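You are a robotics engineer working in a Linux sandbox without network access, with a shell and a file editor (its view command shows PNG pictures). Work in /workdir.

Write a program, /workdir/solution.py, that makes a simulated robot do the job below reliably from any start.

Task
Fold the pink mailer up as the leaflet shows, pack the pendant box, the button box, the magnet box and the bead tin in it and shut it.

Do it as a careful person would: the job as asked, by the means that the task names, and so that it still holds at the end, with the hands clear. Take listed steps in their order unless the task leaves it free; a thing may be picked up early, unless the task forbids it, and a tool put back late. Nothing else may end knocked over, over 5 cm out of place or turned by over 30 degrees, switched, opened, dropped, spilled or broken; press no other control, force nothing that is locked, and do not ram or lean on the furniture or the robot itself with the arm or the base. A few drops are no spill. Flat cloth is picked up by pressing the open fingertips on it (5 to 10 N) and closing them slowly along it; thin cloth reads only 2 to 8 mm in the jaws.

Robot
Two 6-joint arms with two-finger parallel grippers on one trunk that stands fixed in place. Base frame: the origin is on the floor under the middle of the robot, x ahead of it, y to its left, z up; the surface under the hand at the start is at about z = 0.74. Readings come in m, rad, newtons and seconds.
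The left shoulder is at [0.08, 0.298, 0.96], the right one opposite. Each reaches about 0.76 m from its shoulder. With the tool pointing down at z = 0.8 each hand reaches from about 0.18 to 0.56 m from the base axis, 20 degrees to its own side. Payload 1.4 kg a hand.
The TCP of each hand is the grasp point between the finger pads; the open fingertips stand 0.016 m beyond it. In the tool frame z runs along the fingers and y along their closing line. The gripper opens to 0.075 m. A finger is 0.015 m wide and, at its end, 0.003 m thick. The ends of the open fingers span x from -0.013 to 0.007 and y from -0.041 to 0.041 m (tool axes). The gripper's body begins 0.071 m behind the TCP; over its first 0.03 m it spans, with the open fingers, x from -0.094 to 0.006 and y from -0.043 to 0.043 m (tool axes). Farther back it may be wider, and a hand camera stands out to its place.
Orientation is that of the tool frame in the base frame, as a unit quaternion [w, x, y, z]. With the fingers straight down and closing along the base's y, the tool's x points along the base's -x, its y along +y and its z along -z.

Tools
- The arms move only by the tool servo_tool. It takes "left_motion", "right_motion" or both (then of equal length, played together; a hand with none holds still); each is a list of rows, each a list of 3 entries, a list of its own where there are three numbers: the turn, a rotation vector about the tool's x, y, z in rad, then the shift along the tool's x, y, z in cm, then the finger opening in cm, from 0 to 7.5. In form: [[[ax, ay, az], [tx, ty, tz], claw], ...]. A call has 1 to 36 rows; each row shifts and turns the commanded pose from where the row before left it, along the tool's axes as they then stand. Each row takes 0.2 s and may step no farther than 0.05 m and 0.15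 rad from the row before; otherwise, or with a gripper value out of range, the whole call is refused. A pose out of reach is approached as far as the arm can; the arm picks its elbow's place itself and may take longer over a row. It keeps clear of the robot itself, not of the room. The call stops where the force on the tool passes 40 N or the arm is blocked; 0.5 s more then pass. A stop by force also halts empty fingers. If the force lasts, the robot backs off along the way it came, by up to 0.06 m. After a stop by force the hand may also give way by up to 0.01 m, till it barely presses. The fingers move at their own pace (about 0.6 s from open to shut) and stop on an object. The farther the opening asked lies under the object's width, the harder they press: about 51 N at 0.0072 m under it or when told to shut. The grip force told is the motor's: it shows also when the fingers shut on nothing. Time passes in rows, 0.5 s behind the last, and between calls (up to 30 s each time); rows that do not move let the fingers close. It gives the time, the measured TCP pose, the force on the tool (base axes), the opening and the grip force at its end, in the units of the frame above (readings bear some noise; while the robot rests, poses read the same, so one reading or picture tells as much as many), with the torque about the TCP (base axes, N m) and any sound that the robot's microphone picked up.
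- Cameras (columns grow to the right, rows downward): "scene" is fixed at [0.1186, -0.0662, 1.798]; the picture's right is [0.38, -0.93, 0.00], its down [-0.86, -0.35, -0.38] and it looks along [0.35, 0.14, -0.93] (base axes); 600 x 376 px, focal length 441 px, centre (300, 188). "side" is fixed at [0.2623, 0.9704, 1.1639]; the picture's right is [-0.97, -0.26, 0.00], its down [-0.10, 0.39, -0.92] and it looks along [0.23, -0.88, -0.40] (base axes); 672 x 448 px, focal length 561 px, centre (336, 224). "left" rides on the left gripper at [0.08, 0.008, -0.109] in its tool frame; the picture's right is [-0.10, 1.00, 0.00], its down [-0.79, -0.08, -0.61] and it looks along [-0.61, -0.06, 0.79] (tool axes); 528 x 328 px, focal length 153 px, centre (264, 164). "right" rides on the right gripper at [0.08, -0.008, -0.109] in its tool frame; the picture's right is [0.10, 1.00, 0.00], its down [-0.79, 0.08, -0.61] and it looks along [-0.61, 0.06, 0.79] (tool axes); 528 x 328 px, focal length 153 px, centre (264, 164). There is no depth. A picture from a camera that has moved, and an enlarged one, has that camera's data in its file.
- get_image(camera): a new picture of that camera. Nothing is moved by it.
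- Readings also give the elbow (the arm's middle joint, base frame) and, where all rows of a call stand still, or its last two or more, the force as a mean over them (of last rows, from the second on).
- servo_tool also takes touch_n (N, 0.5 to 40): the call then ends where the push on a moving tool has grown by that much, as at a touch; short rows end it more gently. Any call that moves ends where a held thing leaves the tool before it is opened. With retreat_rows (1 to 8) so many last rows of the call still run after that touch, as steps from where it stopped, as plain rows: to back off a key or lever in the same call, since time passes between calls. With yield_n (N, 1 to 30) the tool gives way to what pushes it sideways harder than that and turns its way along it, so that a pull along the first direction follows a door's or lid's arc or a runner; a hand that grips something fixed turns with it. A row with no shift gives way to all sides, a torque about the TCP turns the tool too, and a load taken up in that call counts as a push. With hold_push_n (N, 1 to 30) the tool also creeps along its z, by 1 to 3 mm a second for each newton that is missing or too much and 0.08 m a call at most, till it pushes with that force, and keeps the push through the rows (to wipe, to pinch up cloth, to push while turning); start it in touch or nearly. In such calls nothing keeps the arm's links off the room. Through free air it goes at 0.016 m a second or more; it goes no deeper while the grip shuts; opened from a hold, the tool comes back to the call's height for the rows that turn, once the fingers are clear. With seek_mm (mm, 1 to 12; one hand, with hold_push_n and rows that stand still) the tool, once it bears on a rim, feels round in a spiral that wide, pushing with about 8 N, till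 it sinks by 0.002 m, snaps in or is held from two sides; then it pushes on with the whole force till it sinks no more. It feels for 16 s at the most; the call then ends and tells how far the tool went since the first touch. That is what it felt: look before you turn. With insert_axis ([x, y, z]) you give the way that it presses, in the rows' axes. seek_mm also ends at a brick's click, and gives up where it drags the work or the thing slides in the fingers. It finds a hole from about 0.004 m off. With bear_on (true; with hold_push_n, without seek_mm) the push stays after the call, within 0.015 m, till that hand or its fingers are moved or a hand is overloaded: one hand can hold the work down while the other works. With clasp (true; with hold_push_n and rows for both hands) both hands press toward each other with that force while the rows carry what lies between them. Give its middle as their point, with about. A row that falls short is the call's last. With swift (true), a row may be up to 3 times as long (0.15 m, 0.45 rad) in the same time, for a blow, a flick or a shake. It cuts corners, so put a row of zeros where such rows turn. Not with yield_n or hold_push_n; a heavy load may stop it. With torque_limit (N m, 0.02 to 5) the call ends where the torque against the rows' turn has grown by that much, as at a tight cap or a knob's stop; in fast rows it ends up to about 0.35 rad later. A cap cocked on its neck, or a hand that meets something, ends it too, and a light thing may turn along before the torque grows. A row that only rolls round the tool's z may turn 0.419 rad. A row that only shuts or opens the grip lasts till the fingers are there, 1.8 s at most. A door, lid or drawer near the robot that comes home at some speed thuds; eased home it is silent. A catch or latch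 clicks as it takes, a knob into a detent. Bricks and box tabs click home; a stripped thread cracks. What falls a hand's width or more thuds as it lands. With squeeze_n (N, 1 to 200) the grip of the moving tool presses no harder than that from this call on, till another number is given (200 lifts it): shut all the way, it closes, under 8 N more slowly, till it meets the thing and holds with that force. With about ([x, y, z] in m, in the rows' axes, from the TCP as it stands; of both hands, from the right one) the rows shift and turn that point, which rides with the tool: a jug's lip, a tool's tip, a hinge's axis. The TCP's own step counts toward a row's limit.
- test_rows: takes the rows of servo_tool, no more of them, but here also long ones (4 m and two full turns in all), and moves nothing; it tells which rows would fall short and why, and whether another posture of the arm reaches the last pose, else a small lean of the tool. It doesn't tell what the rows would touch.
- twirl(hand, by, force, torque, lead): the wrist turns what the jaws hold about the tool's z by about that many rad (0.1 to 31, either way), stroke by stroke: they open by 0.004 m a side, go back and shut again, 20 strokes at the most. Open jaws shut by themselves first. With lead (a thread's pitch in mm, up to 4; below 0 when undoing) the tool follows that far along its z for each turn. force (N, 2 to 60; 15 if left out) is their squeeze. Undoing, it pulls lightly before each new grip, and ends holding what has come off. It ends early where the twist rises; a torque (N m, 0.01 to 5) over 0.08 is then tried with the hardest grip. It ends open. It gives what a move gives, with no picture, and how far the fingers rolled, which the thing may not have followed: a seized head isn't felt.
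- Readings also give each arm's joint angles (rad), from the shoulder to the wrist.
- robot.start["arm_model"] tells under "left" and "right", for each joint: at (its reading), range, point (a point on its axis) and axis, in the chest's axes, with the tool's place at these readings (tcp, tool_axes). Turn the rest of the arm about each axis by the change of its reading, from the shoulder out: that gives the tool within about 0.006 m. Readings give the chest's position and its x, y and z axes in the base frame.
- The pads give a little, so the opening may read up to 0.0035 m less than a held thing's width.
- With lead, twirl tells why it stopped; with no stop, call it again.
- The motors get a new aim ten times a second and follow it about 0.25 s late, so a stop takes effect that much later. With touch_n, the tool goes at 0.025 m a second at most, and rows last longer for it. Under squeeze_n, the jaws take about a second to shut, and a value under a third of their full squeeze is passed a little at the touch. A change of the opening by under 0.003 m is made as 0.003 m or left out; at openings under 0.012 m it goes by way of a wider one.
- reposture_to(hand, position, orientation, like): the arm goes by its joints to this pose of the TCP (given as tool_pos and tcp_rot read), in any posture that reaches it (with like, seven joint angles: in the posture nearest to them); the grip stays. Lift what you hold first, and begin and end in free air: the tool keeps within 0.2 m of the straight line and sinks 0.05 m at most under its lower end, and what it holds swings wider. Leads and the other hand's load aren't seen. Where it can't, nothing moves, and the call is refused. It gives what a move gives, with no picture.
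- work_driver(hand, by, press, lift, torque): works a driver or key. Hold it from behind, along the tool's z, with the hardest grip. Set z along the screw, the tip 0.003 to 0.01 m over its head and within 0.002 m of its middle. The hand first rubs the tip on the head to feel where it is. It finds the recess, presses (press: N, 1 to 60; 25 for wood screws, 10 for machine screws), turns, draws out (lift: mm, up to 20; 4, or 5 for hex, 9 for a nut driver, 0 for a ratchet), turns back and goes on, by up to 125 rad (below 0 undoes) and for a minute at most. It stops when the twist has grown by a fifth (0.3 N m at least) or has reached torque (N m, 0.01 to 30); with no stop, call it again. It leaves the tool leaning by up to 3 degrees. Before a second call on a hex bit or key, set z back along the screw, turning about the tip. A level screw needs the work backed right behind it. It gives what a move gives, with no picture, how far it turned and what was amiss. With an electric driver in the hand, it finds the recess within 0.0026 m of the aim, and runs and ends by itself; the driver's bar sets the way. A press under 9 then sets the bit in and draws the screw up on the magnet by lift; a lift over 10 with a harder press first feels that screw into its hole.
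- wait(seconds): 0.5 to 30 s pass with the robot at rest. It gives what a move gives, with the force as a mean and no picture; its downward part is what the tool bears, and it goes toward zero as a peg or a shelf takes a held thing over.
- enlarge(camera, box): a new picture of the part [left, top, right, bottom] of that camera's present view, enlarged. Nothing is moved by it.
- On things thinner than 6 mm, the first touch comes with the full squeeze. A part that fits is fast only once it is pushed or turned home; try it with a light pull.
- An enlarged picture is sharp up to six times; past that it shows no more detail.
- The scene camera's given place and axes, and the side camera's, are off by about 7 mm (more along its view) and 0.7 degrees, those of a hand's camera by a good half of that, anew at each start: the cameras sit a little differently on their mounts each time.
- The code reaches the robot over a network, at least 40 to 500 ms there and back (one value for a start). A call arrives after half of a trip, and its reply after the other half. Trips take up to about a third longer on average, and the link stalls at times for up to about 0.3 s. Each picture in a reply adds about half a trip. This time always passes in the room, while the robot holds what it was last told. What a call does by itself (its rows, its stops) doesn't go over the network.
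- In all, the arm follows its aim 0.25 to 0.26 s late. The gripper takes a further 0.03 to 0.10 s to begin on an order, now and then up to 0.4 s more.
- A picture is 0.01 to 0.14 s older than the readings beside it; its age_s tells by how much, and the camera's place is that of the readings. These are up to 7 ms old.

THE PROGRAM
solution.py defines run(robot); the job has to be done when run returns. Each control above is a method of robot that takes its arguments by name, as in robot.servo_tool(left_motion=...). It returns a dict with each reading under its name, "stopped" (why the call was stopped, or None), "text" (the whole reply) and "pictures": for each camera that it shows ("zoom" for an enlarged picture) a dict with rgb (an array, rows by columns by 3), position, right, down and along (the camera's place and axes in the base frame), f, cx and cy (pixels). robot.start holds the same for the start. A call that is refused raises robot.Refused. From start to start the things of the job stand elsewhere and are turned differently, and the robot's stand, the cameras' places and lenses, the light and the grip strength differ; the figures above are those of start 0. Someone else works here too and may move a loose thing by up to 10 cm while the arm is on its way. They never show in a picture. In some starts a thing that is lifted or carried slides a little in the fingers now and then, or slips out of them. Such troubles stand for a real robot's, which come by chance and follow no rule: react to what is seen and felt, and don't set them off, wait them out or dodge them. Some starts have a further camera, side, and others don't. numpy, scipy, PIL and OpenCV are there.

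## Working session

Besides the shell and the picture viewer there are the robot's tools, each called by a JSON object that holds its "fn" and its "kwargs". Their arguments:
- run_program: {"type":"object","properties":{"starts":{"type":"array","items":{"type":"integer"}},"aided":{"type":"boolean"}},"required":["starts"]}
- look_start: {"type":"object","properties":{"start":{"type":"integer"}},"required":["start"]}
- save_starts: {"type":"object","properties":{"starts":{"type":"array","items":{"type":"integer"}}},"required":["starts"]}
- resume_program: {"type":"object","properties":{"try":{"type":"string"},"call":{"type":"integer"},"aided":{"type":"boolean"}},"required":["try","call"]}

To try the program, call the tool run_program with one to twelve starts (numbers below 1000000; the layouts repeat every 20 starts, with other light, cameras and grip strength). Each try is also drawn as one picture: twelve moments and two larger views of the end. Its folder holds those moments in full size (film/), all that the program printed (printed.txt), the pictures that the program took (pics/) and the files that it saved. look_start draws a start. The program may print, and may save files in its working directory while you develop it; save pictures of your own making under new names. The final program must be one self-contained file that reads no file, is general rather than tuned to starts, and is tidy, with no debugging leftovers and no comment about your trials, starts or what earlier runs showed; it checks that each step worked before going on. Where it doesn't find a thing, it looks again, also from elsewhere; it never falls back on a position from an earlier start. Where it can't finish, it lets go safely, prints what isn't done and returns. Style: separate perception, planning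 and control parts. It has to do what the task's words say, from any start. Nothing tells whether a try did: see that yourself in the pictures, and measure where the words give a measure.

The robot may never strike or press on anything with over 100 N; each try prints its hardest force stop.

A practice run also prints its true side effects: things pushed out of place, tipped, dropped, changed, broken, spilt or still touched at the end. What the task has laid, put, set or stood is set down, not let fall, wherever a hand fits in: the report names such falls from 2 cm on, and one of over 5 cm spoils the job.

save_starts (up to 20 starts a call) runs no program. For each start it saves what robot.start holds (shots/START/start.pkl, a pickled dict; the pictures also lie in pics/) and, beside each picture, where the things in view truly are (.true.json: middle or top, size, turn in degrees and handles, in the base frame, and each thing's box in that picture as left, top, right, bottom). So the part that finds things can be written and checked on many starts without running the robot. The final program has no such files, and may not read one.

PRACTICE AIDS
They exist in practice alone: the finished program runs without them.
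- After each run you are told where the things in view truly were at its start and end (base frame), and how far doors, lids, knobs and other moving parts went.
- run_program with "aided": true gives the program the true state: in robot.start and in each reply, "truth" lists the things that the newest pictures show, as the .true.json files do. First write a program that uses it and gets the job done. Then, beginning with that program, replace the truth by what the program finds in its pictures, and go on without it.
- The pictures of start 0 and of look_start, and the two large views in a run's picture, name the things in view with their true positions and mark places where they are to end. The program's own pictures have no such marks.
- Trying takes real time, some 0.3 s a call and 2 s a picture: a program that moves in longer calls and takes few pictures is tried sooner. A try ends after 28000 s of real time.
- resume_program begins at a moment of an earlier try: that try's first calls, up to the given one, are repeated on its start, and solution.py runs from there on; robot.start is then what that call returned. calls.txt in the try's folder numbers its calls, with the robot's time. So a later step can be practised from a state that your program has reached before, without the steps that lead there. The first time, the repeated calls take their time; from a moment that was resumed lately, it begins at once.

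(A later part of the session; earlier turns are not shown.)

```bash
cd /workdir; cat src/00_head.py src/10_geometry.py
```

```text
"""Fold the pink mailer, pack the four small things in it and shut it."""
import re
from collections import namedtuple

import cv2
import numpy as np
from scipy import ndimage, optimize
from scipy.spatial.transform import Rotation


# ----------------------------------------------------------------------------
# Geometry. Lengths are in mm and angles in degrees; only class Arms and class
# View deal in the robot's own units.
# ----------------------------------------------------------------------------

HANDS = ("left", "right")
SIDE = {"left": -1, "right": 1}  # the hand's side along the mailer's x
OTHER = {"left": "right", "right": "left"}
UP = np.array([0.0, 0.0, 1.0])

Pose = namedtuple("Pose", "p R w")  # TCP, tool axes (columns), finger opening


class Failure(Exception):
    """A step that could not be done."""


def vec(*values):
    return np.array(values, float)


def unit(v):
    return np.asarray(v, float) / np.linalg.norm(v)


def sin(a):
    return np.sin(np.radians(a))


def cos(a):
    return np.cos(np.radians(a))


def tan(a):
    return np.tan(np.radians(a))


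def wrap(a, period=360):
    return (a + period / 2) % period - period / 2


def turn(rotvec):
    return Rotation.from_rotvec(np.radians(rotvec)).as_matrix()


def turn_between(Ra, Rb):
    """The rotation vector, in the axes Ra, that takes Ra to Rb."""
    return np.degrees(Rotation.from_matrix(Ra.T @ Rb).as_rotvec())


def axes(z, x):
    """A frame with this z, and its x as near to the given one as may be."""
    z = unit(z)
    x = unit(x - z * (z @ x))
    return np.c_[x, np.cross(z, x), z]


def rigid(R=np.eye(3), p=(0, 0, 0)):
    T = np.eye(4)
    T[:3, :3], T[:3, 3] = R, p
    return T


def apply(T, points):
    return np.asarray(points, float) @ T[:3, :3].T + T[:3, 3]


def between(a, b, share):
    """The pose this share of the way from a to b."""
    return Pose(a.p + share * (b.p - a.p), a.R @ turn(share * turn_between(a.R, b.R)), b.w)


def shifted(pose, by, w=None):
    return Pose(pose.p + by, pose.R, pose.w if w is None else w)


# ---- the arms

FINGERTIP = vec(2, 0, 16)  # in tool axes, fingers shut
WRIST = vec(44, 0, 166.3)  # from the wrist's centre to the TCP, in tool axes
TOOL_DOWN = np.diag([-1.0, 1.0, -1.0])
JOINT_LOW = vec(-147.8, -88, 2, -88, -88, -118)
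JOINT_HIGH = vec(147.8, 118, 175, 88, 88, 118)
STIFFNESS = vec(180, 350, 240, 14, 16, 9.5) * 1000  # of the joints, N mm per rad


def shoulder(hand):
    return vec(60, -300 * SIDE[hand], 960)


def joints_for(hand, pose):
    """The joint angles of a pose, and how far (degrees) they are from a limit."""
    wrist = pose.p - pose.R @ WRIST - shoulder(hand)
    base = np.degrees(np.arctan2(wrist[1], wrist[0]))
    local = turn(-base * UP) @ pose.R @ TOOL_DOWN
    pitch, swing, roll = Rotation.from_matrix(local).as_euler("YXZ", degrees=True)
    out = np.hypot(wrist[0], wrist[1]) - 20 + 74 * sin(pitch)
    up = wrist[2] + 74 * cos(pitch)
    upper, fore, span = 264, np.hypot(245, 60), np.hypot(out, up)
    bend = np.degrees(np.arccos(np.clip((span**2 - upper**2 - fore**2) / (2 * upper * fore), -1, 1)))
    lift = np.degrees(np.arctan2(out, up) - np.arctan2(fore * sin(bend), upper + fore * cos(bend)))
    elbow = bend + np.degrees(np.arctan2(60, 245))
    q = vec(base, lift, elbow, pitch - lift - elbow + 180, swing, roll)
    return q, min((q - JOINT_LOW).min(), (JOINT_HIGH - q).min(), (upper + fore - span) / 2)


def links(hand, q):
    """The frames of the six links, each with its origin on its joint's axis, and the tool's."""
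    steps = ((shoulder(hand), q[0] * UP), ((20, 0, 0), (0, q[1], 0)), ((0, 0, 264), (0, q[2], 0)),
             ((-60, 0, 245), (0, q[3] - 180, 0)), ((0, 0, -74), (q[4], 0, 0)), ((0, 0, 0), q[5] * UP))
    frames, T = [], np.eye(4)
    for offset, rotation in steps:
        T = T @ rigid(turn(rotation), offset)
        frames.append(T)
    return frames + [T @ rigid(TOOL_DOWN, TOOL_DOWN @ WRIST)]


def jacobian(hand, q, point):
    """How a point of the tool shifts (mm) and the tool turns (rad) per rad of each joint."""
    spins = [T[:3, axis] for T, axis in zip(links(hand, q), (2, 1, 1, 1, 0, 2))]
    return np.array([np.r_[np.cross(spin, point - T[:3, 3]), spin] for T, spin in zip(links(hand, q), spins)]).T


def fingertip(pose, finger=0):
    """The tip of finger +1 or -1 (by the tool's y), or the middle between them."""
    return pose.p + pose.R @ (FINGERTIP + vec(0, finger * pose.w / 2, 0))


def loaded(hand, pose, force, finger=0):
    """What to tell the soft arm, so that it stands at the pose while its fingertip exerts the force."""
    q = joints_for(hand, pose)[0]
    give = jacobian(hand, q, fingertip(pose, finger))[:3].T @ force / STIFFNESS
    free, told = links(hand, q)[-1], links(hand, q + np.degrees(give))[-1]
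    return Pose(pose.p + told[:3, 3] - free[:3, 3], told[:3, :3], pose.w)


# ---- the mailer. Its frame: x along the front wall, y toward the lid, z up.

BOARD = 3.0
FRONT, RIM, SIDE_FOLD, EAR_FOLD, WING_FOLD = 51.5, 128.8, 83.2, 79.8, 72.0
TUCK_FOLD, TOP_FOLD, INNER_FOLD, INNER_EDGE = 228.0, 160.3, 167.1, 241.5
WALL = RIM - FRONT

Panel = namedtuple("Panel", "parent fold outward outline")


def make_panels():
    """Each panel's parent, a point of its fold, the way it extends, and its outline when flat."""
    def mirrored(points, sx=1, sy=1):
        return np.array(points, float) * (sx, sy)

    def about_x(half):
        return np.r_[mirrored(half), mirrored(half, sx=-1)[::-1]]

    def about_y(half):
        return np.r_[mirrored(half), mirrored(half, sy=-1)[::-1]]

    ear = [(80, 55), (123, 55), (127, 59), (127, 110.5), (103, 125), (80, 127)]
    wing = [(72, 223.5), (140, 198.5), (140, 174.5), (127, 160), (116.5, 150), (98, 138.5), (82, 133), (72, 131.5)]
    tuck = [(67.5, TUCK_FOLD), (67.5, 281), (66, 289), (61.6, 295), (55, 299.5), (47.5, 301)]
    panels = {
        "base": Panel(None, None, None, about_x([(SIDE_FOLD, -FRONT), (SIDE_FOLD, FRONT)])),
        "front": Panel("base", (0, -FRONT), (0, -1), about_x([(80.5, -FRONT), (80.5, -RIM)])),
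        "back": Panel("base", (0, FRONT), (0, 1), about_x([(80.5, FRONT), (80.5, RIM)])),
        "lid": Panel("back", (0, RIM), (0, 1), about_x([(72.7, RIM), (72.7, TUCK_FOLD)])),
        "tuck": Panel("lid", (0, TUCK_FOLD), (0, 1), about_x(tuck)),
    }
    for hand, s in SIDE.items():
        for name, parent, fold, outline in (
                ("front ear", "front", EAR_FOLD, mirrored(ear, sy=-1)),
                ("back ear", "back", EAR_FOLD, ear),
                ("wing", "lid", WING_FOLD, wing),
                ("outer", "base", SIDE_FOLD, about_y([(SIDE_FOLD, 53), (TOP_FOLD, 53)])),
                ("top", hand + " outer", TOP_FOLD, about_y([(TOP_FOLD, 53), (INNER_FOLD, 49)])),
                ("inner", hand + " top", INNER_FOLD, about_y([(INNER_FOLD, 48.7), (INNER_EDGE, 46)]))):
            panels[f"{hand} {name}"] = Panel(parent, (s * fold, 0), (s, 0), mirrored(outline, sx=s))
    return panels


PANELS = make_panels()


class Mailer:
    """Where the mailer lies and how far each of its panels is folded."""

    def __init__(self, origin, yaw, folds=None):
        self.origin, self.yaw = vec(*origin), float(yaw)
        self.folds = {name: 0.0 for name in PANELS if name != "base"}
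        self.folds.update(folds or {})

    def copy(self):
        return Mailer(self.origin, self.yaw, self.folds)

    def frame(self):
        return rigid(turn(self.yaw * UP), self.origin)

    def world(self, point):
        return apply(self.frame(), point)

    def direction(self, v):
        return turn(self.yaw * UP) @ np.asarray(v, float)

    def local(self, point):
        return (np.asarray(point, float) - self.origin) @ turn(self.yaw * UP)

    def panel_frames(self):
        """For each panel, the transform from the flat blank's frame to the world."""
        frames = {"base": self.frame()}
        for name, (parent, fold, outward, _) in PANELS.items():
            if parent:
                R = turn(vec(outward[1], -outward[0], 0) * self.folds[name])
                pivot = vec(*fold, BOARD / 2)
                frames[name] = frames[parent] @ rigid(R, pivot - R @ pivot)
        return frames

    def tool(self, tip, pointing, camera, w=0.0, finger=0):
        """The pose with a fingertip at tip, given like both directions in the mailer's frame."""
        R = axes(self.direction(pointing), self.direction(camera))
        return Pose(self.world(tip) - R @ (FINGERTIP + vec(0, finger * w / 2, 0)), R, float(w))
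```

```bash
cd /workdir; cat src/20_vision.py src/40_arms.py
```

```text
# ----------------------------------------------------------------------------
# Perception
# ----------------------------------------------------------------------------

class View:
    """A picture with its camera."""

    def __init__(self, picture):
        self.rgb = np.asarray(picture["rgb"], np.float32)
        self.f, self.centre = picture["f"], vec(picture["cx"], picture["cy"])
        self.camera = rigid(np.c_[picture["right"], picture["down"], picture["along"]], 1000 * vec(*picture["position"]))
        self.hidden = np.zeros(self.rgb.shape[:2], np.uint8)
        smooth = cv2.GaussianBlur(self.rgb, (0, 0), 0.8)
        red, green, blue = np.moveaxis(smooth, -1, 0)
        self.pink = (red + blue - 2 * green) / (red + green + blue + 60)

    def project(self, points, camera=None):
        camera = self.camera if camera is None else camera
        seen = (np.asarray(points, float) - camera[:3, 3]) @ camera[:3, :3]
        return self.centre + self.f * seen[..., :2] / np.maximum(seen[..., 2:], 1.0)

    def rays(self, pixels):
        flat = (np.asarray(pixels, float) - self.centre) / self.f
        return np.concatenate([flat, np.ones_like(flat[..., :1])], -1) @ self.camera[:3, :3].T

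    def on_plane(self, pixels, z):
        rays = self.rays(pixels)
        return self.camera[:3, 3] + rays * ((z - self.camera[2, 3]) / rays[..., 2:])

    def sample(self, image, pixels, order=1, outside=0.0):
        """Pixel (i, j) covers the columns i to i + 1 and the rows j to j + 1."""
        return ndimage.map_coordinates(image, [pixels[..., 1] - 0.5, pixels[..., 0] - 0.5], order=order, cval=outside)

    def hide(self, solids, margin):
        """Marks what these convex solids cover, widened by a margin in mm."""
        for corners in solids:
            depth = (corners - self.camera[:3, 3]) @ self.camera[:3, 2]
            if (depth > 15).sum() > 2:
                hull = cv2.convexHull(np.clip(self.project(corners[depth > 15]), -5000, 5000).astype(np.int32))
                cv2.fillConvexPoly(self.hidden, hull, 1)
                cv2.polylines(self.hidden, [hull], True, 1, int(np.clip(2 * margin * self.f / depth[depth > 15].mean(), 1, 60)))


def gripper_solids(hand, w):
    """Convex pieces of a gripper, in tool axes."""
    def block(*spans):
        return np.array(np.meshgrid(*spans), float).reshape(3, -1).T

    blade = ([(7, 0, 16), (-3, 0, 16), (7, 3, 16), (-3, 3, 16), (7, 0, -9), (-23, 0, -9), (7, 7, -9), (-23, 5, -9)],
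             [(7, 0, -9), (-23, 0, -9), (7, 7, -9), (-23, 5, -9), (7, 0, -46), (-62, 0, -46), (7, 22, -46), (-62, 14, -46)],
             [(7, 0, -46), (-62, 0, -46), (7, 22, -46), (-62, 14, -46), (7, 0, -71), (7, 30, -71), (-92, 0, -58), (-92, 18, -71)])
    solids = [np.array(piece, float) * (1, f, 1) + (0, f * w / 2, 0) for f in (1, -1) for piece in blade]
    stalk = -8 * SIDE[hand]
    return solids + [block((-90, 6), (-45, 45), (-88, -71)), block((-73, -15), (-29, 29), (-135, -88)),
                     block((-20, 85), (stalk - 6, stalk + 6), (-134, -120)), block((70, 106), (stalk - 14, stalk + 14), (-135, -105))]


def arm_solids(hand, pose):
    """Convex pieces of a whole arm, in the world."""
    def rod(a, b, radius):
        ring = np.array([(cos(t), sin(t), 0) for t in range(0, 360, 45)]) @ axes(vec(*b) - a, vec(3, 5, 8)).T * radius * 1.08
        return np.r_[ring + a, ring + b]

    frames = links(hand, joints_for(hand, pose)[0])
    rods = ((1, (0, 0, 0), (0, 0, 264), 34), (1, (0, -48, 264), (0, 48, 264), 34), (2, (0, 0, 0), (-60, 0, 55), 33),
            (2, (-60, 0, 45), (-60, 0, 245), 28), (3, (0, -35, 0), (0, 35, 0), 30), (3, (25, 0, -20), (25, 0, -55), 28),
            (3, (38, 0, -74), (92, 0, -74), 29), (4, (0, 0, 28), (0, 0, -36), 30))
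    return ([apply(frames[link], rod(a, b, radius)) for link, a, b, radius in rods]
            + [apply(rigid(pose.R, pose.p), piece) for piece in gripper_solids(hand, pose.w)])


class Slab:
    """A panel as a convex solid, with points along the outlines of its two faces."""

    def __init__(self, name):
        outline = PANELS[name].outline
        folds = [p for n, p in PANELS.items() if p.parent and name in (n, p.parent)]
        planes, pink, points, tangents = [(0, 0, 1, -BOARD), (0, 0, -1, 0)], [True, True], [], []
        for a, b in zip(outline, np.roll(outline, -1, 0)):
            along = unit(b - a)
            out = vec(along[1], -along[0])
            out *= np.sign(out @ (a - outline.mean(0)))
            planes.append((*out, 0, -out @ a))
            pink.append(any(abs(out @ p.outward) > 0.999 and abs((a - p.fold) @ p.outward) < 1 for p in folds))
            count = int(np.linalg.norm(b - a) / 5)
            for share in (np.arange(count) + 0.5) / max(count, 1):
                x, y = a + share * (b - a)
                if not (name == "front" and abs(x) < 13 and y < -RIM + 1 or name.endswith("inner") and abs(y) < 11):
                    points += [(x, y, 0), (x, y, BOARD)]
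                    tangents += [(*along, 0)] * 2
        self.planes, self.pink = np.array(planes, float), np.array(pink)
        self.points, self.tangents = np.reshape(points, (-1, 3)), np.reshape(tangents, (-1, 3))


SLABS = {name: Slab(name) for name in PANELS}


def cast(frames, origin, rays):
    """For each ray, the depth at which it meets the mailer and whether it meets a pink face there."""
    depth, pink = np.full(len(rays), np.inf), np.zeros(len(rays), bool)
    for name, slab in SLABS.items():
        R, p = frames[name][:3, :3], frames[name][:3, 3]
        rate = rays @ (R @ slab.planes[:, :3].T)
        rate[np.abs(rate) < 1e-9] = 1e-9
        crossing = -(slab.planes[:, :3] @ (R.T @ (origin - p)) + slab.planes[:, 3]) / rate
        entering = np.where(rate < 0, crossing, -np.inf)
        enter = entering.max(1)
        hit = (enter < np.where(rate > 0, crossing, np.inf).min(1)) & (enter > 0) & (enter < depth)
        depth[hit], pink[hit] = enter[hit], slab.pink[entering.argmax(1)[hit]]
    return depth, pink


OUTLINE_OWNER = np.array([name for name, slab in SLABS.items() for _ in slab.points])


def outline_points(frames, ahead=0.0):
    return np.concatenate([apply(frames[name], slab.points + ahead * slab.tangents) for name, slab in SLABS.items()])


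def pink_borders(view, box):
    """The outline points at which the view should show pink ending: index, pixel, and direction away from the pink."""
    frames = box.panel_frames()
    points = outline_points(frames)
    pixels = view.project(points)
    tangents = view.project(outline_points(frames, 1.0)) - pixels
    length = np.linalg.norm(tangents, axis=1)
    depth = (points - view.camera[:3, 3]) @ view.camera[:3, 2]
    index = np.flatnonzero((depth > 25) & (length * depth / view.f > 0.25) & (view.sample(view.hidden, pixels, 0, 1) == 0))
    pixels, depth = pixels[index], depth[index]
    normals = tangents[index, ::-1] * (1, -1) / length[index, None]
    sides = [cast(frames, view.camera[:3, 3], view.rays(pixels + step * normals)) for step in (-1.5, -0.3, 0.3, 1.5)]
    pink = np.array([side[1] for side in sides])
    near = np.minimum(sides[1][0], sides[2][0]) > depth - 6
    keep = near & (pink[0] == pink[1]) & (pink[2] == pink[3]) & (pink[1] != pink[2])
    return index[keep], pixels[keep], (normals * np.where(pink[1], 1, -1)[:, None])[keep], depth[keep]


def find_steps(view, pixels, normals, reach):
    """Along each normal, within reach (pixels), the offset of the best fall from pink, and its strength."""
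    offsets = np.arange(-int(reach.max()) - 2, int(reach.max()) + 3)
    line = pixels[:, None] + offsets[:, None] * normals[:, None]
    across = normals[:, None, ::-1] * (1, -1)
    profile = sum(view.sample(view.pink, line + k * across) for k in (-1.5, 0, 1.5)) / 3
    fall = profile[:, :-2] - profile[:, 2:]
    fall[view.sample(view.hidden, line[:, 1:-1], 0, 1) > 0] = 0
    merit = np.minimum(fall, 0.08 + fall / 10) * np.exp(-(offsets[1:-1] / reach[:, None]) ** 2)
    merit[:, [0, -1]] = -1
    merit[:, 1:-1][(fall[:, 1:-1] < fall[:, :-2]) | (fall[:, 1:-1] < fall[:, 2:])] = -1
    rows, best = np.arange(len(pixels)), np.clip(merit.argmax(1), 1, fall.shape[1] - 2)
    before, peak, after = (fall[rows, best + k] for k in (-1, 0, 1))
    fine = np.clip((after - before) / np.maximum(2 * (2 * peak - before - after), 1e-6), -0.5, 0.5)
    found = offsets[1:-1][best] + fine
    return found, np.where(np.abs(found) <= reach, np.clip((peak - 0.012) / 0.03, 0, 1), 0)


class Fit:
    """Fits the mailer, and if asked the cameras' poses, to the borders of the pink in some views.

    spread gives the unknowns, each with the standard deviation of its first guess: "x", "y", "z", "yaw" or
    a panel's name for the mailer, and (view number, 0 to 5) for a shift and a turn of a camera about its pivot."""

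    def __init__(self, box, views, spread, pivots=None):
        self.start, self.views, self.names = box.copy(), views, list(spread)
        self.spread, self.values = vec(*spread.values()), np.zeros(len(spread))
        self.cameras = [view.camera for view in views]
        self.pivots = pivots or [view.camera[:3, 3] for view in views]

    def state(self, values):
        change = dict(zip(self.names, values))
        box = self.start.copy()
        box.origin += [change.get(axis, 0) for axis in "xyz"]
        box.yaw += change.get("yaw", 0)
        for name in box.folds:
            box.folds[name] += change.get(name, 0)
        cameras = []
        for i, (camera, pivot) in enumerate(zip(self.cameras, self.pivots)):
            move = vec(*[change.get((i, k), 0) for k in range(6)])
            R = turn(move[3:])
            cameras.append(rigid(R, pivot - R @ pivot + move[:3]) @ camera)
        return box, cameras

    def measure(self, reach):
        """Looks for each border within reach (mm). Per view: index, found pixel, normal, weight, pixels per mm."""
        self.box, cameras = self.state(self.values)
        found = []
        for view, camera in zip(self.views, cameras):
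            view.camera = camera
            index, pixels, normals, depth = pink_borders(view, self.box)
            if len(index):
                scale = view.f / depth
                offsets, weight = find_steps(view, pixels, normals, np.clip(reach * scale, 2, 80))
                found.append((view, index, pixels + offsets[:, None] * normals, normals, weight, scale))
        return found

    def misses(self, values, found):
        """How far (mm) each found border lies from the model's."""
        box, cameras = self.state(values)
        points = outline_points(box.panel_frames())
        return np.concatenate([((view.project(points[index], cameras[self.views.index(view)]) - pixels) * normals).sum(1) / scale
                               for view, index, pixels, normals, _, scale in found])

    def refine(self, reaches=(14, 10, 6, 4, 2.5, 2.5)):
        self.deviation, self.agreement = dict(zip(self.names, self.spread)), {}
        for reach in reaches:
            found = self.measure(reach)
            if not found:
                return self
            weight = np.concatenate([f[4] for f in found])
            miss = self.misses(self.values, found)
            slopes = np.array([(self.misses(self.values + 0.1 * e, found) - miss) / 0.1 for e in np.eye(len(self.names))]).T
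            step, noise = np.zeros(len(self.names)), max(reach / 3, 0.8)
            for _ in range(5):
                trust = weight / (1 + ((miss + slopes @ step) / noise) ** 2) ** 2 / (2 * noise) ** 2
                normal = slopes.T @ (slopes * trust[:, None]) + np.diag(self.spread ** -2.0)
                step = -np.linalg.solve(normal, slopes.T @ (trust * miss) + self.values / self.spread**2)
            self.values = self.values + step
        self.deviation = dict(zip(self.names, np.sqrt(np.diag(np.linalg.inv(normal)))))
        found = self.measure(2.5)
        if found:
            good = np.concatenate([f[4] for f in found]) * np.exp(-(self.misses(self.values, found) / 1.5) ** 2)
            owner = OUTLINE_OWNER[np.concatenate([f[1] for f in found])]
            self.agreement = {name: (good[owner == name].sum(), (owner == name).sum()) for name in PANELS}
        return self

    def score(self, names=PANELS):
        """The share of these panels' expected borders that were found."""
        good, count = np.reshape([self.agreement.get(name, (0, 0)) for name in names], (-1, 2)).sum(0)
        return good / (count + 5)


# ----------------------------------------------------------------------------
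# Control
# ----------------------------------------------------------------------------

ROW_TIME, ROW_SHIFT, ROW_TURN, CALL_ROWS = 0.2, 49.0, 8.4, 36


class Arms:
    """Moves the hands through poses, and keeps track of what they were last told."""

    def __init__(self, robot):
        self.robot, self.reading = robot, robot.start
        self.aim = {hand: self.pose(hand) for hand in HANDS}

    def call(self, name, **arguments):
        reply = getattr(self.robot, name)(**arguments)
        if "left_tool_pos" in reply:
            self.reading = reply
        return reply

    def pose(self, hand):
        w, x, y, z = self.reading[hand + "_tcp_rot"]
        return Pose(1000 * vec(*self.reading[hand + "_tool_pos"]), Rotation.from_quat([x, y, z, w]).as_matrix(),
                    1000 * self.reading[hand + "_grip_width"])

    def force(self, hand):
        return vec(*self.reading[hand + "_contact_force"])

    def lag(self, hand):
        """From where the fingertip is to where it was told to be."""
        aim = self.aim[hand]
        return fingertip(aim) - fingertip(self.pose(hand))

    def wait(self, seconds):
        self.call("wait", seconds=seconds)

    def move(self, ways, speed=200.0, spin=40.0, **options):
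        """Takes each hand through its list of poses, in step. Gives the reason of a stop, or None."""
        rows = {hand: [self.aim[hand]] for hand in ways}
        for i in range(max(map(len, ways.values()))):
            legs = {hand: (rows[hand][-1], way[min(i, len(way) - 1)]) for hand, way in ways.items()}
            count = max(max(np.linalg.norm(b.p - a.p) / min(speed * ROW_TIME, ROW_SHIFT),
                            np.linalg.norm(turn_between(a.R, b.R)) / min(spin * ROW_TIME, ROW_TURN))
                        for a, b in legs.values())
            count = max(1, int(np.ceil(count - 1e-6)))
            for hand, (a, b) in legs.items():
                rows[hand] += [between(a, b, (k + 1) / count) for k in range(count)]
        for first in range(0, len(rows[hand]) - 1, CALL_ROWS):
            stopped = self.play({hand: poses[first:first + CALL_ROWS + 1] for hand, poses in rows.items()}, options)
            if stopped:
                return stopped
        return None

    def play(self, rows, options):
        motions = {hand + "_motion": [[np.radians(turn_between(a.R, b.R)).tolist(), (a.R.T @ (b.p - a.p) / 10).tolist(),
                                       float(np.clip(b.w / 10, 0, 7.5))] for a, b in zip(poses, poses[1:])]
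                   for hand, poses in rows.items()}
        reply = self.call("servo_tool", **motions, **options)
        short = re.search(r"hand out of reach.*", reply["text"])
        stopped = reply["stopped"] or (short and short.group(0))
        row = re.search(r"row (\d+)", stopped or "")
        for hand, poses in rows.items():
            last = min(int(row.group(1)), len(poses) - 1) if row else len(poses) - 1
            a, b, now = poses[last - 1], poses[last], self.pose(hand)
            step = b.p - a.p
            if "now the measured one" in (stopped or "") or hand + " hand out of reach" in reply["text"]:
                self.aim[hand] = now._replace(w=b.w)
            elif stopped and step @ step > 1e-6:
                self.aim[hand] = b._replace(p=a.p + step * ((now.p - a.p) @ step) / (step @ step))
            else:
                self.aim[hand] = b
        return stopped

    def go(self, hand, *poses, **options):
        return self.move({hand: list(poses)}, **options)

    def shift(self, hand, by, w=None, **options):
        return self.go(hand, shifted(self.aim[hand], by, w), **options)

    def touch_down(self, hand, depth=25.0, force=4.0):
        """Lowers the hand till it touches. True if it did."""
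        return self.shift(hand, -depth * UP, touch_n=force) is not None
```

```bash
cd /workdir; cat src/60_fold.py; cat dev/x2.py dev/main.py dev/mk.sh
```

```text
class Job:
    def __init__(self, robot):
        self.arms = Arms(robot)
        self.eyes = TruthEyes(self.arms)
        self.box = self.eyes.first()

    def save(self): return {}
    def load(self, d): pass

    # ---- common moves

    def rest_pose(self, hand, out=270, up=170):
        s = SIDE[hand]
        return self.box.tool((s * out, -30, up), (-s * 0.2, 0.2, -1), (s * 0.5, -1, 0))

    def rest(self, *hands):
        self.arms.move({hand: [self.rest_pose(hand)] for hand in hands or HANDS})

    def look(self, *names):
        self.eyes.update(self.box, names)

    def reach(self, hand, pose, rounds=2, limit=14.0):
        """Makes up for the arm's give, so that the fingertip gets to the pose against a light load."""
        for _ in range(rounds):
            extra = self.arms.lag(hand)
            extra *= min(1.0, limit / max(np.linalg.norm(extra), 1e-6))
            self.arms.go(hand, shifted(pose, extra), speed=60)

    def pin_pose(self, hand, x, y, lean=16, forward=0, camera=None):
        s = SIDE[hand]
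        return self.box.tool((x, y, BOARD), (-s * tan(lean), tan(forward), -1), camera or (s, 0, 0))

    def pin(self, hand, pose, depth=12.0, above=110):
        """Presses the card to the table with shut fingers."""
        if above:
            self.arms.go(hand, shifted(pose, above * UP), shifted(pose, 15 * UP))
        self.arms.go(hand, shifted(pose, -(depth - 3) * UP), speed=60)
        self.arms.shift(hand, -np.clip(depth + self.arms.lag(hand)[2], -6, 10) * UP, speed=60)
        say(self, "pin", hand)

    def unpin(self, hand, height=120):
        now = self.arms.pose(hand)
        lifted = self.arms.aim[hand]._replace(p=now.p + 8 * UP)
        self.arms.go(hand, lifted, shifted(lifted, height * UP))

    def slide(self, origin, yaw, spots):
        """Drags the mailer to a new place with a fingertip of each hand."""
        poses = {hand: self.pin_pose(hand, *spots[hand]) for hand in HANDS}
        self.arms.move({hand: [shifted(pose, 100 * UP), shifted(pose, 12 * UP)] for hand, pose in poses.items()})
        self.arms.move({hand: [shifted(pose, -5 * UP)] for hand, pose in poses.items()}, speed=60)
        say(self, "slide down", *HANDS)
        start = self.box.copy()
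        steps = 1 + int(abs(yaw - start.yaw) / 8)
        ways = {hand: [] for hand in HANDS}
        for share in np.linspace(0, 1, steps + 1)[1:]:
            self.box.origin = start.origin + share * (origin - start.origin)
            self.box.yaw = start.yaw + share * (yaw - start.yaw)
            for hand in HANDS:
                ways[hand].append(shifted(self.pin_pose(hand, *spots[hand]), -5 * UP))
        self.arms.move(ways, speed=100, spin=20)
        say(self, "slid", *HANDS)
        self.arms.move({hand: [shifted(way[-1], self.arms.lag(hand) * (1, 1, 0))] for hand, way in ways.items()}, speed=60)
        say(self, "slid", *HANDS)
        lifted = {hand: self.arms.aim[hand]._replace(p=self.arms.pose(hand).p + 6 * UP) for hand in HANDS}
        self.arms.move({hand: [pose, shifted(pose, 100 * UP)] for hand, pose in lifted.items()})

    def crease(self, hand, pin, fold, inward, radius, goal, camera, push, tilt, w):
        """Lifts a panel that lies flat, by the friction of one finger's pad against its edge."""
        arms, box = self.arms, self.box
        finger = -np.sign(np.cross(-UP, camera) @ inward)

        def pose(out, up, lean=tilt):
            return box.tool(fold - out * inward + up * UP, tan(lean) * inward - UP, camera, w, finger)

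        arms.go(hand, pose(radius + 12, 100), pose(radius + 12, 10))
        arms.touch_down(hand)
        table = box.local(fingertip(arms.pose(hand), finger))[2]
        say(self, "touch", (hand, finger))
        self.pin(OTHER[hand], pin)
        arms.go(hand, pose(radius + 10, table - 0.7), pose(radius - 3, table - 1), pose(radius - push, table - 1 - push / 10), speed=40)
        say(self, "edge", (hand, finger))
        way = []
        for a in [2, 4, 7] + list(np.linspace(12, goal, 7)):
            out = radius * cos(a) - push * np.interp(a, (0, 30, 60, 90), (1, 0.85, 0.6, 0.4))
            up = radius * sin(a) + np.interp(a, (0, 30, 60, 90), (1, 0, -4, -8))
            way.append(pose(out, table + up, tilt + min(a / 4, 16)))
            if len(way) in (3, 5, 8): arms.go(hand, *way[{3: 0, 5: 3, 8: 5}[len(way)]:], speed=80); say(self, "lift %.0f" % a, (hand, finger))
        arms.go(hand, *way[8:], speed=80)
        arms.wait(2)
        say(self, "creased", (hand, finger))
        snap(self)
        back = pose(radius * cos(goal - 25) + 12, radius * sin(goal) - 5, tilt + 12)
        arms.go(hand, back, shifted(back, box.direction((SIDE[hand] * 30, 0, 50))))

    # ---- front and back wall

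    def crease_front(self):
        self.crease("left", self.pin_pose("right", 5, 24, 22), vec(-28, -FRONT, 0), vec(0, 1, 0), WALL, 62, vec(-1, 0, 0), 20, 14, 48)
        self.unpin("right")
        self.rest("right")
        self.box.folds["front"] = 30
        self.look("front")

    def raise_back(self):
        arms, box = self.arms, self.box
        front = box.folds["front"]

        def on_front(a, off):
            return box.tool((-20, -FRONT - 60 * cos(a) + off * sin(a), BOARD / 2 + 60 * sin(a) + off * cos(a)), (0.25, 0, -1), (-1, 0, 0))

        def on_tuck(a, off=0.0, x=42):
            r = np.interp(a, (115, 140), (195, 130))
            off += max(4, 19 * cos(a) + 6 * sin(a))
            return box.tool((x, FRONT + r * cos(a) + off * sin(a), r * sin(a) - off * cos(a)), (-1, 0.15, -0.58), (0, -1, 0))

        self.moving = ("FW", "BW", "L", "TF", "LLW", "RLW", "LBE", "RBE")
        tilt = front - 8
        under = vec(0, -FRONT + 296 * cos(tilt), max(15, 296 * sin(tilt) - 45))
        beside = box.tool(under + (130, 0, 0), (-1, 0.15, -0.58), (0, -1, 0))
        arms.move({"left": [on_front(front, 60), on_front(front, 12)], "right": [shifted(beside, box.direction((60, 0, 60)))]})
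        arms.go("left", on_front(front, 0), on_front(front / 2, 0), on_front(0, -2), speed=60)
        say(self, "seesaw", "left")
        arms.go("right", beside, shifted(beside, box.direction((-88, 0, 0))))
        snap(self, (0, 80, 50), 550)
        arms.go("left", on_front(front / 2, 2), on_front(front, 10), on_front(front, 60), speed=100)
        say(self, "rests", "right")
        self.pin("left", self.pin_pose("left", -25, -5, 14, 22), above=80)
        arms.go("right", *[on_tuck(a) for a in np.arange(35, 86, 10)], speed=120)
        arms.wait(2)
        say(self, "back 105", "right", "left")
        snap(self, (0, 40, 100), 550)
        arms.go("right", on_tuck(65), on_tuck(40))
        say(self, "back off", "right")
        self.unpin("left", 100)
        self.pin("left", self.pin_pose("left", -200, 25, 8, 14, (0, -1, 0)), 14)
        for a in (100, 125, 140, 155):
            arms.go("right", *[on_tuck(b) for b in (np.arange(50, 101, 10) if a == 100 else (a - 8, a))], speed=120)
            say(self, "back %d" % a, "right")
        arms.wait(3)
        say(self, "dwelt", "right")
        snap(self, (0, 0, 50), 550)
        arms.go("right", *[on_tuck(a) for a in (140, 120, 100, 85, 75)], on_tuck(75, x=180))
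        say(self, "back off", "right")
        self.unpin("left")
        self.box.folds["back"] = 90
        self.moving = ()
        self.rest()
        self.look("back", "lid")

    def raise_front(self):
        arms, box = self.arms, self.box
        self.moving = ("FW",)

        def on_front(a, off=0.0):
            if a < 60:
                y, z = -FRONT - WALL * cos(a) + 7.5, WALL * sin(a) - 19
            else:
                y, z = -FRONT - 56 * cos(a) - 4.5 * sin(a), BOARD / 2 + 56 * sin(a) - 4.5 * cos(a)
            return box.tool((50, y - off, max(z, 6)), (0.4, tan(36), -1), (-1, 0, 0))

        start = box.folds["front"]
        self.pin("right", self.pin_pose("right", 150, -42, 10, 14, (0, -1, 0)), 14)
        arms.go("left", shifted(on_front(start, 22), 100 * UP), on_front(start, 22))
        arms.go("left", *[on_front(a) for a in np.linspace(start, 70, 5)], speed=80)
        say(self, "front 70", "left")
        arms.go("left", *[on_front(a) for a in np.linspace(70, 110, 4)[1:]], speed=80)
        say(self, "front 110", "left")
        arms.go("left", *[on_front(a) for a in np.linspace(110, 150, 4)[1:]], speed=80)
        say(self, "front 150", "left")
        self.reach("left", on_front(150))
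        arms.wait(2)
        say(self, "dwelt", "left")
        snap(self)
        arms.go("left", *[on_front(a) for a in (130, 110, 90, 75)], shifted(on_front(75, 10), 80 * UP))
        self.box.folds["front"] = 90
        self.moving = ()
        self.unpin("right")
        self.rest()
        self.look("front", "back")

    # ---- ears

    def fold_back_ear(self, hand, goal=148):
        arms, box, s = self.arms, self.box, SIDE[hand]
        self.moving = (hand[0].upper() + "BE",)

        def on_ear(a, off=5.0):
            swing = np.interp(a, (0, 60, 150), (0, 5, 38))
            tip = vec(s * (EAR_FOLD + 36 * cos(a) + off * sin(a)), FRONT - 36 * sin(a) + off * cos(a), 20)
            return box.tool(tip, (-s * cos(swing), sin(swing), -0.85), (-s * sin(swing), -cos(swing), 0))

        behind = on_ear(0, 25)
        outside = shifted(behind, box.direction((s * 60, 0, 15)))
        arms.go(hand, shifted(outside, 90 * UP), outside, behind)
        arms.go(hand, *[on_ear(a) for a in (0, 20, 40)], speed=60)
        say(self, "back ear 40", hand)
        arms.go(hand, *[on_ear(a) for a in (60, 80, 100)], speed=60)
        say(self, "back ear 100", hand)
        arms.go(hand, *[on_ear(a) for a in np.linspace(100, goal, 4)[1:]], speed=60)
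        say(self, "back ear", hand)
        self.reach(hand, on_ear(goal))
        arms.wait(2)
        say(self, "dwelt", hand)
        snap(self, (0, 0, 40), 350, "scene")
        arms.go(hand, on_ear(120), on_ear(90), on_ear(80, 25), speed=100)
        box.folds[hand + " back ear"] = 90
        self.moving = ()
        arms.shift(hand, box.direction((s * 40, -10, 90)))

    def fold_front_ear(self, hand, goal=148):
        arms, box, s = self.arms, self.box, SIDE[hand]
        self.moving = (hand[0].upper() + "FE", "FW")
        pointing, camera = vec(-s * tan(38), 0, -1), vec(s, 0, 0)
        finger = np.sign(np.cross(pointing, camera)[1])

        def on_ear(a, off=None):
            off = np.interp(a, (0, 90, 150), (9, 7, 3)) if off is None else off
            tip = vec(s * (EAR_FOLD + 34 * cos(a) + off * sin(a)), -FRONT + 34 * sin(a) - off * cos(a), 25)
            w = np.interp(a, (110, goal), (52, tip[1] + FRONT + BOARD / 2))
            return box.tool(tip, pointing, camera, w, finger)

        arms.go(hand, shifted(on_ear(0, 28), 90 * UP), on_ear(0, 28))
        arms.go(hand, *[on_ear(a) for a in (0, 20, 40)], speed=60)
        say(self, "front ear 40", (hand, finger))
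        arms.go(hand, *[on_ear(a) for a in (60, 80, 100)], speed=60)
        say(self, "front ear 100", (hand, finger))
        arms.go(hand, *[on_ear(a) for a in np.linspace(100, goal, 6)[1:]], speed=60)
        say(self, "front ear", (hand, finger))
        arms.wait(3)
        say(self, "dwelt", (hand, finger))
        snap(self, (0, 0, 40), 350, "scene")
        arms.go(hand, on_ear(125), on_ear(105), on_ear(90, 12), on_ear(85, 30), speed=100)
        box.folds[hand + " front ear"] = 90
        self.moving = ()
        arms.shift(hand, box.direction((s * 30, 0, 100)))

    def fold_ears(self, hand):
        holder = OTHER[hand]
        self.pin(holder, self.pin_pose(holder, SIDE[holder] * 15, -10, 20), above=130)
        self.fold_back_ear(hand)
        self.fold_front_ear(hand)
        self.unpin(holder, 130)
        self.rest()
        self.look()

    # ---- side walls

    def roll_side(self, hand):
        arms, box, s = self.arms, self.box, SIDE[hand]
        holder = OTHER[hand]
        k = hand[0].upper()
        self.moving = (k + "OW", k + "WT", k + "IW")
        pin = self.pin_pose(holder, -s * 115, -22, 20) if hand == "left" else self.pin_pose(holder, -s * 42, -12, 18)
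        self.crease(hand, pin, vec(s * 164, -25, 0), vec(-s, 0, 0), 77.5, 95, vec(0, -1, 0), 15, 12, 50)
        box.folds.update({hand + " top": 20, hand + " inner": 22})
        self.look()
        rest = box.folds[hand + " top"] + box.folds[hand + " inner"]
        finger = -np.sign(np.cross(-UP, (0, -1, 0))[0] * s)

        def on_inner(outer, inner, lean, w, off=0.0):
            along = outer + inner
            out = SIDE_FOLD + 77.1 * cos(outer) + 6.8 * cos(outer + inner / 2)
            up = BOARD / 2 + 77.1 * sin(outer) + 6.8 * sin(outer + inner / 2)
            if along < 60:
                out, up = out + 74.4 * cos(along) - 7.5, up + 74.4 * sin(along) - 19
            else:
                gap = np.interp(inner, (120, 170), (4, 1.5))
                out, up = out + 55 * cos(along) + gap * sin(along), up + 55 * sin(along) - gap * cos(along)
            if w is None:
                w = (SIDE_FOLD + BOARD / 2 - out) / cos(lean)
            forward = np.interp(outer, (0, 70), (10, 26))
            return box.tool((s * (out + off), -6, up), (-s * tan(lean), tan(forward), -1), (0, -1, 0), w, finger)

        start = on_inner(0, rest, 38, 0, 22)
        arms.go(hand, shifted(start, 80 * UP), start)
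        arms.go(hand, on_inner(0, rest, 38, 0), on_inner(2, rest + 10, 38, 0), on_inner(8, 60, 38, 0), on_inner(22, 65, 36, 0), on_inner(40, 68, 34, 0), speed=80)
        say(self, "roll 40", (hand, finger))
        arms.go(hand, on_inner(55, 72, 30, 0), on_inner(70, 75, 27, 0), speed=80)
        say(self, "roll 70", (hand, finger))
        arms.go(hand, *[on_inner(70, 75, 27, w) for w in (15, 30, 45, 60, 75)], on_inner(80, 78, 26, 75), on_inner(88, 82, 25, 75), speed=80)
        say(self, "roll 88", (hand, finger))
        snap(self, (0, 0, 50), 400, "scene")
        arms.go(hand, on_inner(90, 100, 24, 72), on_inner(90, 112, 22, None), on_inner(90, 125, 20, None), speed=60)
        say(self, "roll 125", (hand, finger))
        arms.go(hand, on_inner(90, 138, 16, None), on_inner(90, 150, 12, None), speed=60)
        say(self, "roll 150", (hand, finger))
        arms.go(hand, on_inner(90, 160, 8, None), on_inner(90, 170, 4, None), on_inner(90, 180, 0, None), speed=60)
        say(self, "roll 180", (hand, finger))
        arms.shift(hand, 0 * UP, w=5)
        say(self, "squeezed", (hand, finger))
        snap(self, (0, 0, 50), 400, "scene")
        arms.shift(hand, 0 * UP, w=30)
        box.folds.update({hand + " outer": 90, hand + " top": 90, hand + " inner": 90})
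        arms.shift(hand, box.direction((0, -30, 90)))
        say(self, "let go", hand)
        self.moving = ()
        self.rest(hand)
        self.unpin(holder, 130)
        self.rest(holder)
        self.look()

def run(robot):
    job=Job(Spy(robot)); a=job.arms; b=job.box; hand='left'; cam=vec(-1,0,0); inward=vec(0,1,0); fold=vec(-28,-FRONT,0); R=WALL; w=60
    finger=-np.sign(np.cross(-UP,cam)@inward)
    a.move({h:[job.rest_pose(h)] for h in HANDS})
    trials=[(12,14),(8,14),(16,14),(12,22),(12,10),(12,14)]; k=startno()//20; trials=trials[k:]+trials[:k]
    for N,tilt in trials:
        job.look()
        def pose(out,up,fin=0,fup=0): return loaded(hand,b.tool(fold-out*inward+up*UP,tan(tilt)*inward-UP,cam,w,finger),b.direction(fin*inward+fup*UP),finger)
        pin=job.pin_pose('right',0,24,22)
        a.move({hand:[pose(R+12,40),pose(R+12,10)],'right':[shifted(pin,40*UP),shifted(pin,10*UP)]})
        a.move({hand:[pose(R+10,0,0,-8)],'right':[loaded('right',pin,-12*UP)]},speed=50)
        table=b.local(fingertip(a.pose(hand),finger))[2]; pin=shifted(pin,fingertip(a.pose('right'))-fingertip(pin))
        say(job,'N %d tilt %d down'%(N,tilt),(hand,finger),'right')
        a.move({hand:[pose(R+10,table,2,-3),pose(R-2,table,3,-3),pose(R-2,table,6,-4)],'right':[loaded('right',pin,-28*UP+b.direction(-inward*N*.4))]},speed=50)
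        edge=-(b.local(fingertip(a.pose(hand),finger))-fold)@inward
        say(job,' edge',(hand,finger),'right')
        a.go(hand,pose(edge,table,N*.8,-5),pose(edge,table,N,-2),speed=80)
        say(job,' push',(hand,finger))
        def at(t):
            T=3.3*min(1,t/15); return pose(edge-R*(1-cos(t)),table+R*sin(t),N*cos(t)+T*sin(t),T*cos(t)-N*sin(t))
        a.go(hand,at(2),at(5),at(9),at(13),at(17),speed=60); say(job,' lift',(hand,finger))
        a.wait(3); say(job,' held',(hand,finger))
        a.go(hand,at(10),at(4),pose(edge,table+6),pose(R+12,30)); job.unpin('right',30)
def run(robot):
    job=Job(Spy(robot)) if robot.start['time']<1 else None
    if job is None:
        spy=Spy(robot); spy.things.setdefault('pink mailer',dict(centre=[0,0,0],yaw=0)); job=Job(spy)
    at=restore(job)
    flat={'left':(-120,0),'right':(120,0)}
    def place():
        job.rest(); job.look()
        job.slide(vec(np.clip(job.box.origin[0],340,480),0,740),-90,flat); job.rest(); job.look()
    def mid(x,spots=flat):
        def f(): job.slide(vec(x,0,740),-90,spots); job.rest(); job.look()
        return f
    steps=[('place',place),('crease',job.crease_front),('mid1',mid(350)),('back',job.raise_back),('mid2',mid(380,{'left':(-150,-20),'right':(150,-20)})),('front',job.raise_front),
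           ('earsL',lambda:job.fold_ears('left')),('earsR',lambda:job.fold_ears('right')),('sideL',lambda:job.roll_side('left')),('sideR',lambda:job.roll_side('right'))]
    names=[n for n,f in steps]; stop=open('/workdir/dev/stop').read().strip() if not os.environ.get('DRY') else ''
    for n,f in steps[names.index(at) if at else 0:]:
        checkpoint(job,n)
        if n==stop: return
        f()
    checkpoint(job,'end')
#!/bin/bash
# mk.sh [main] -> solution.py (development build)
cd /workdir; cat src/[0-8]*.py dev/devx.py ${1:-dev/main.py} > solution.py; python3 -m py_compile solution.py
```

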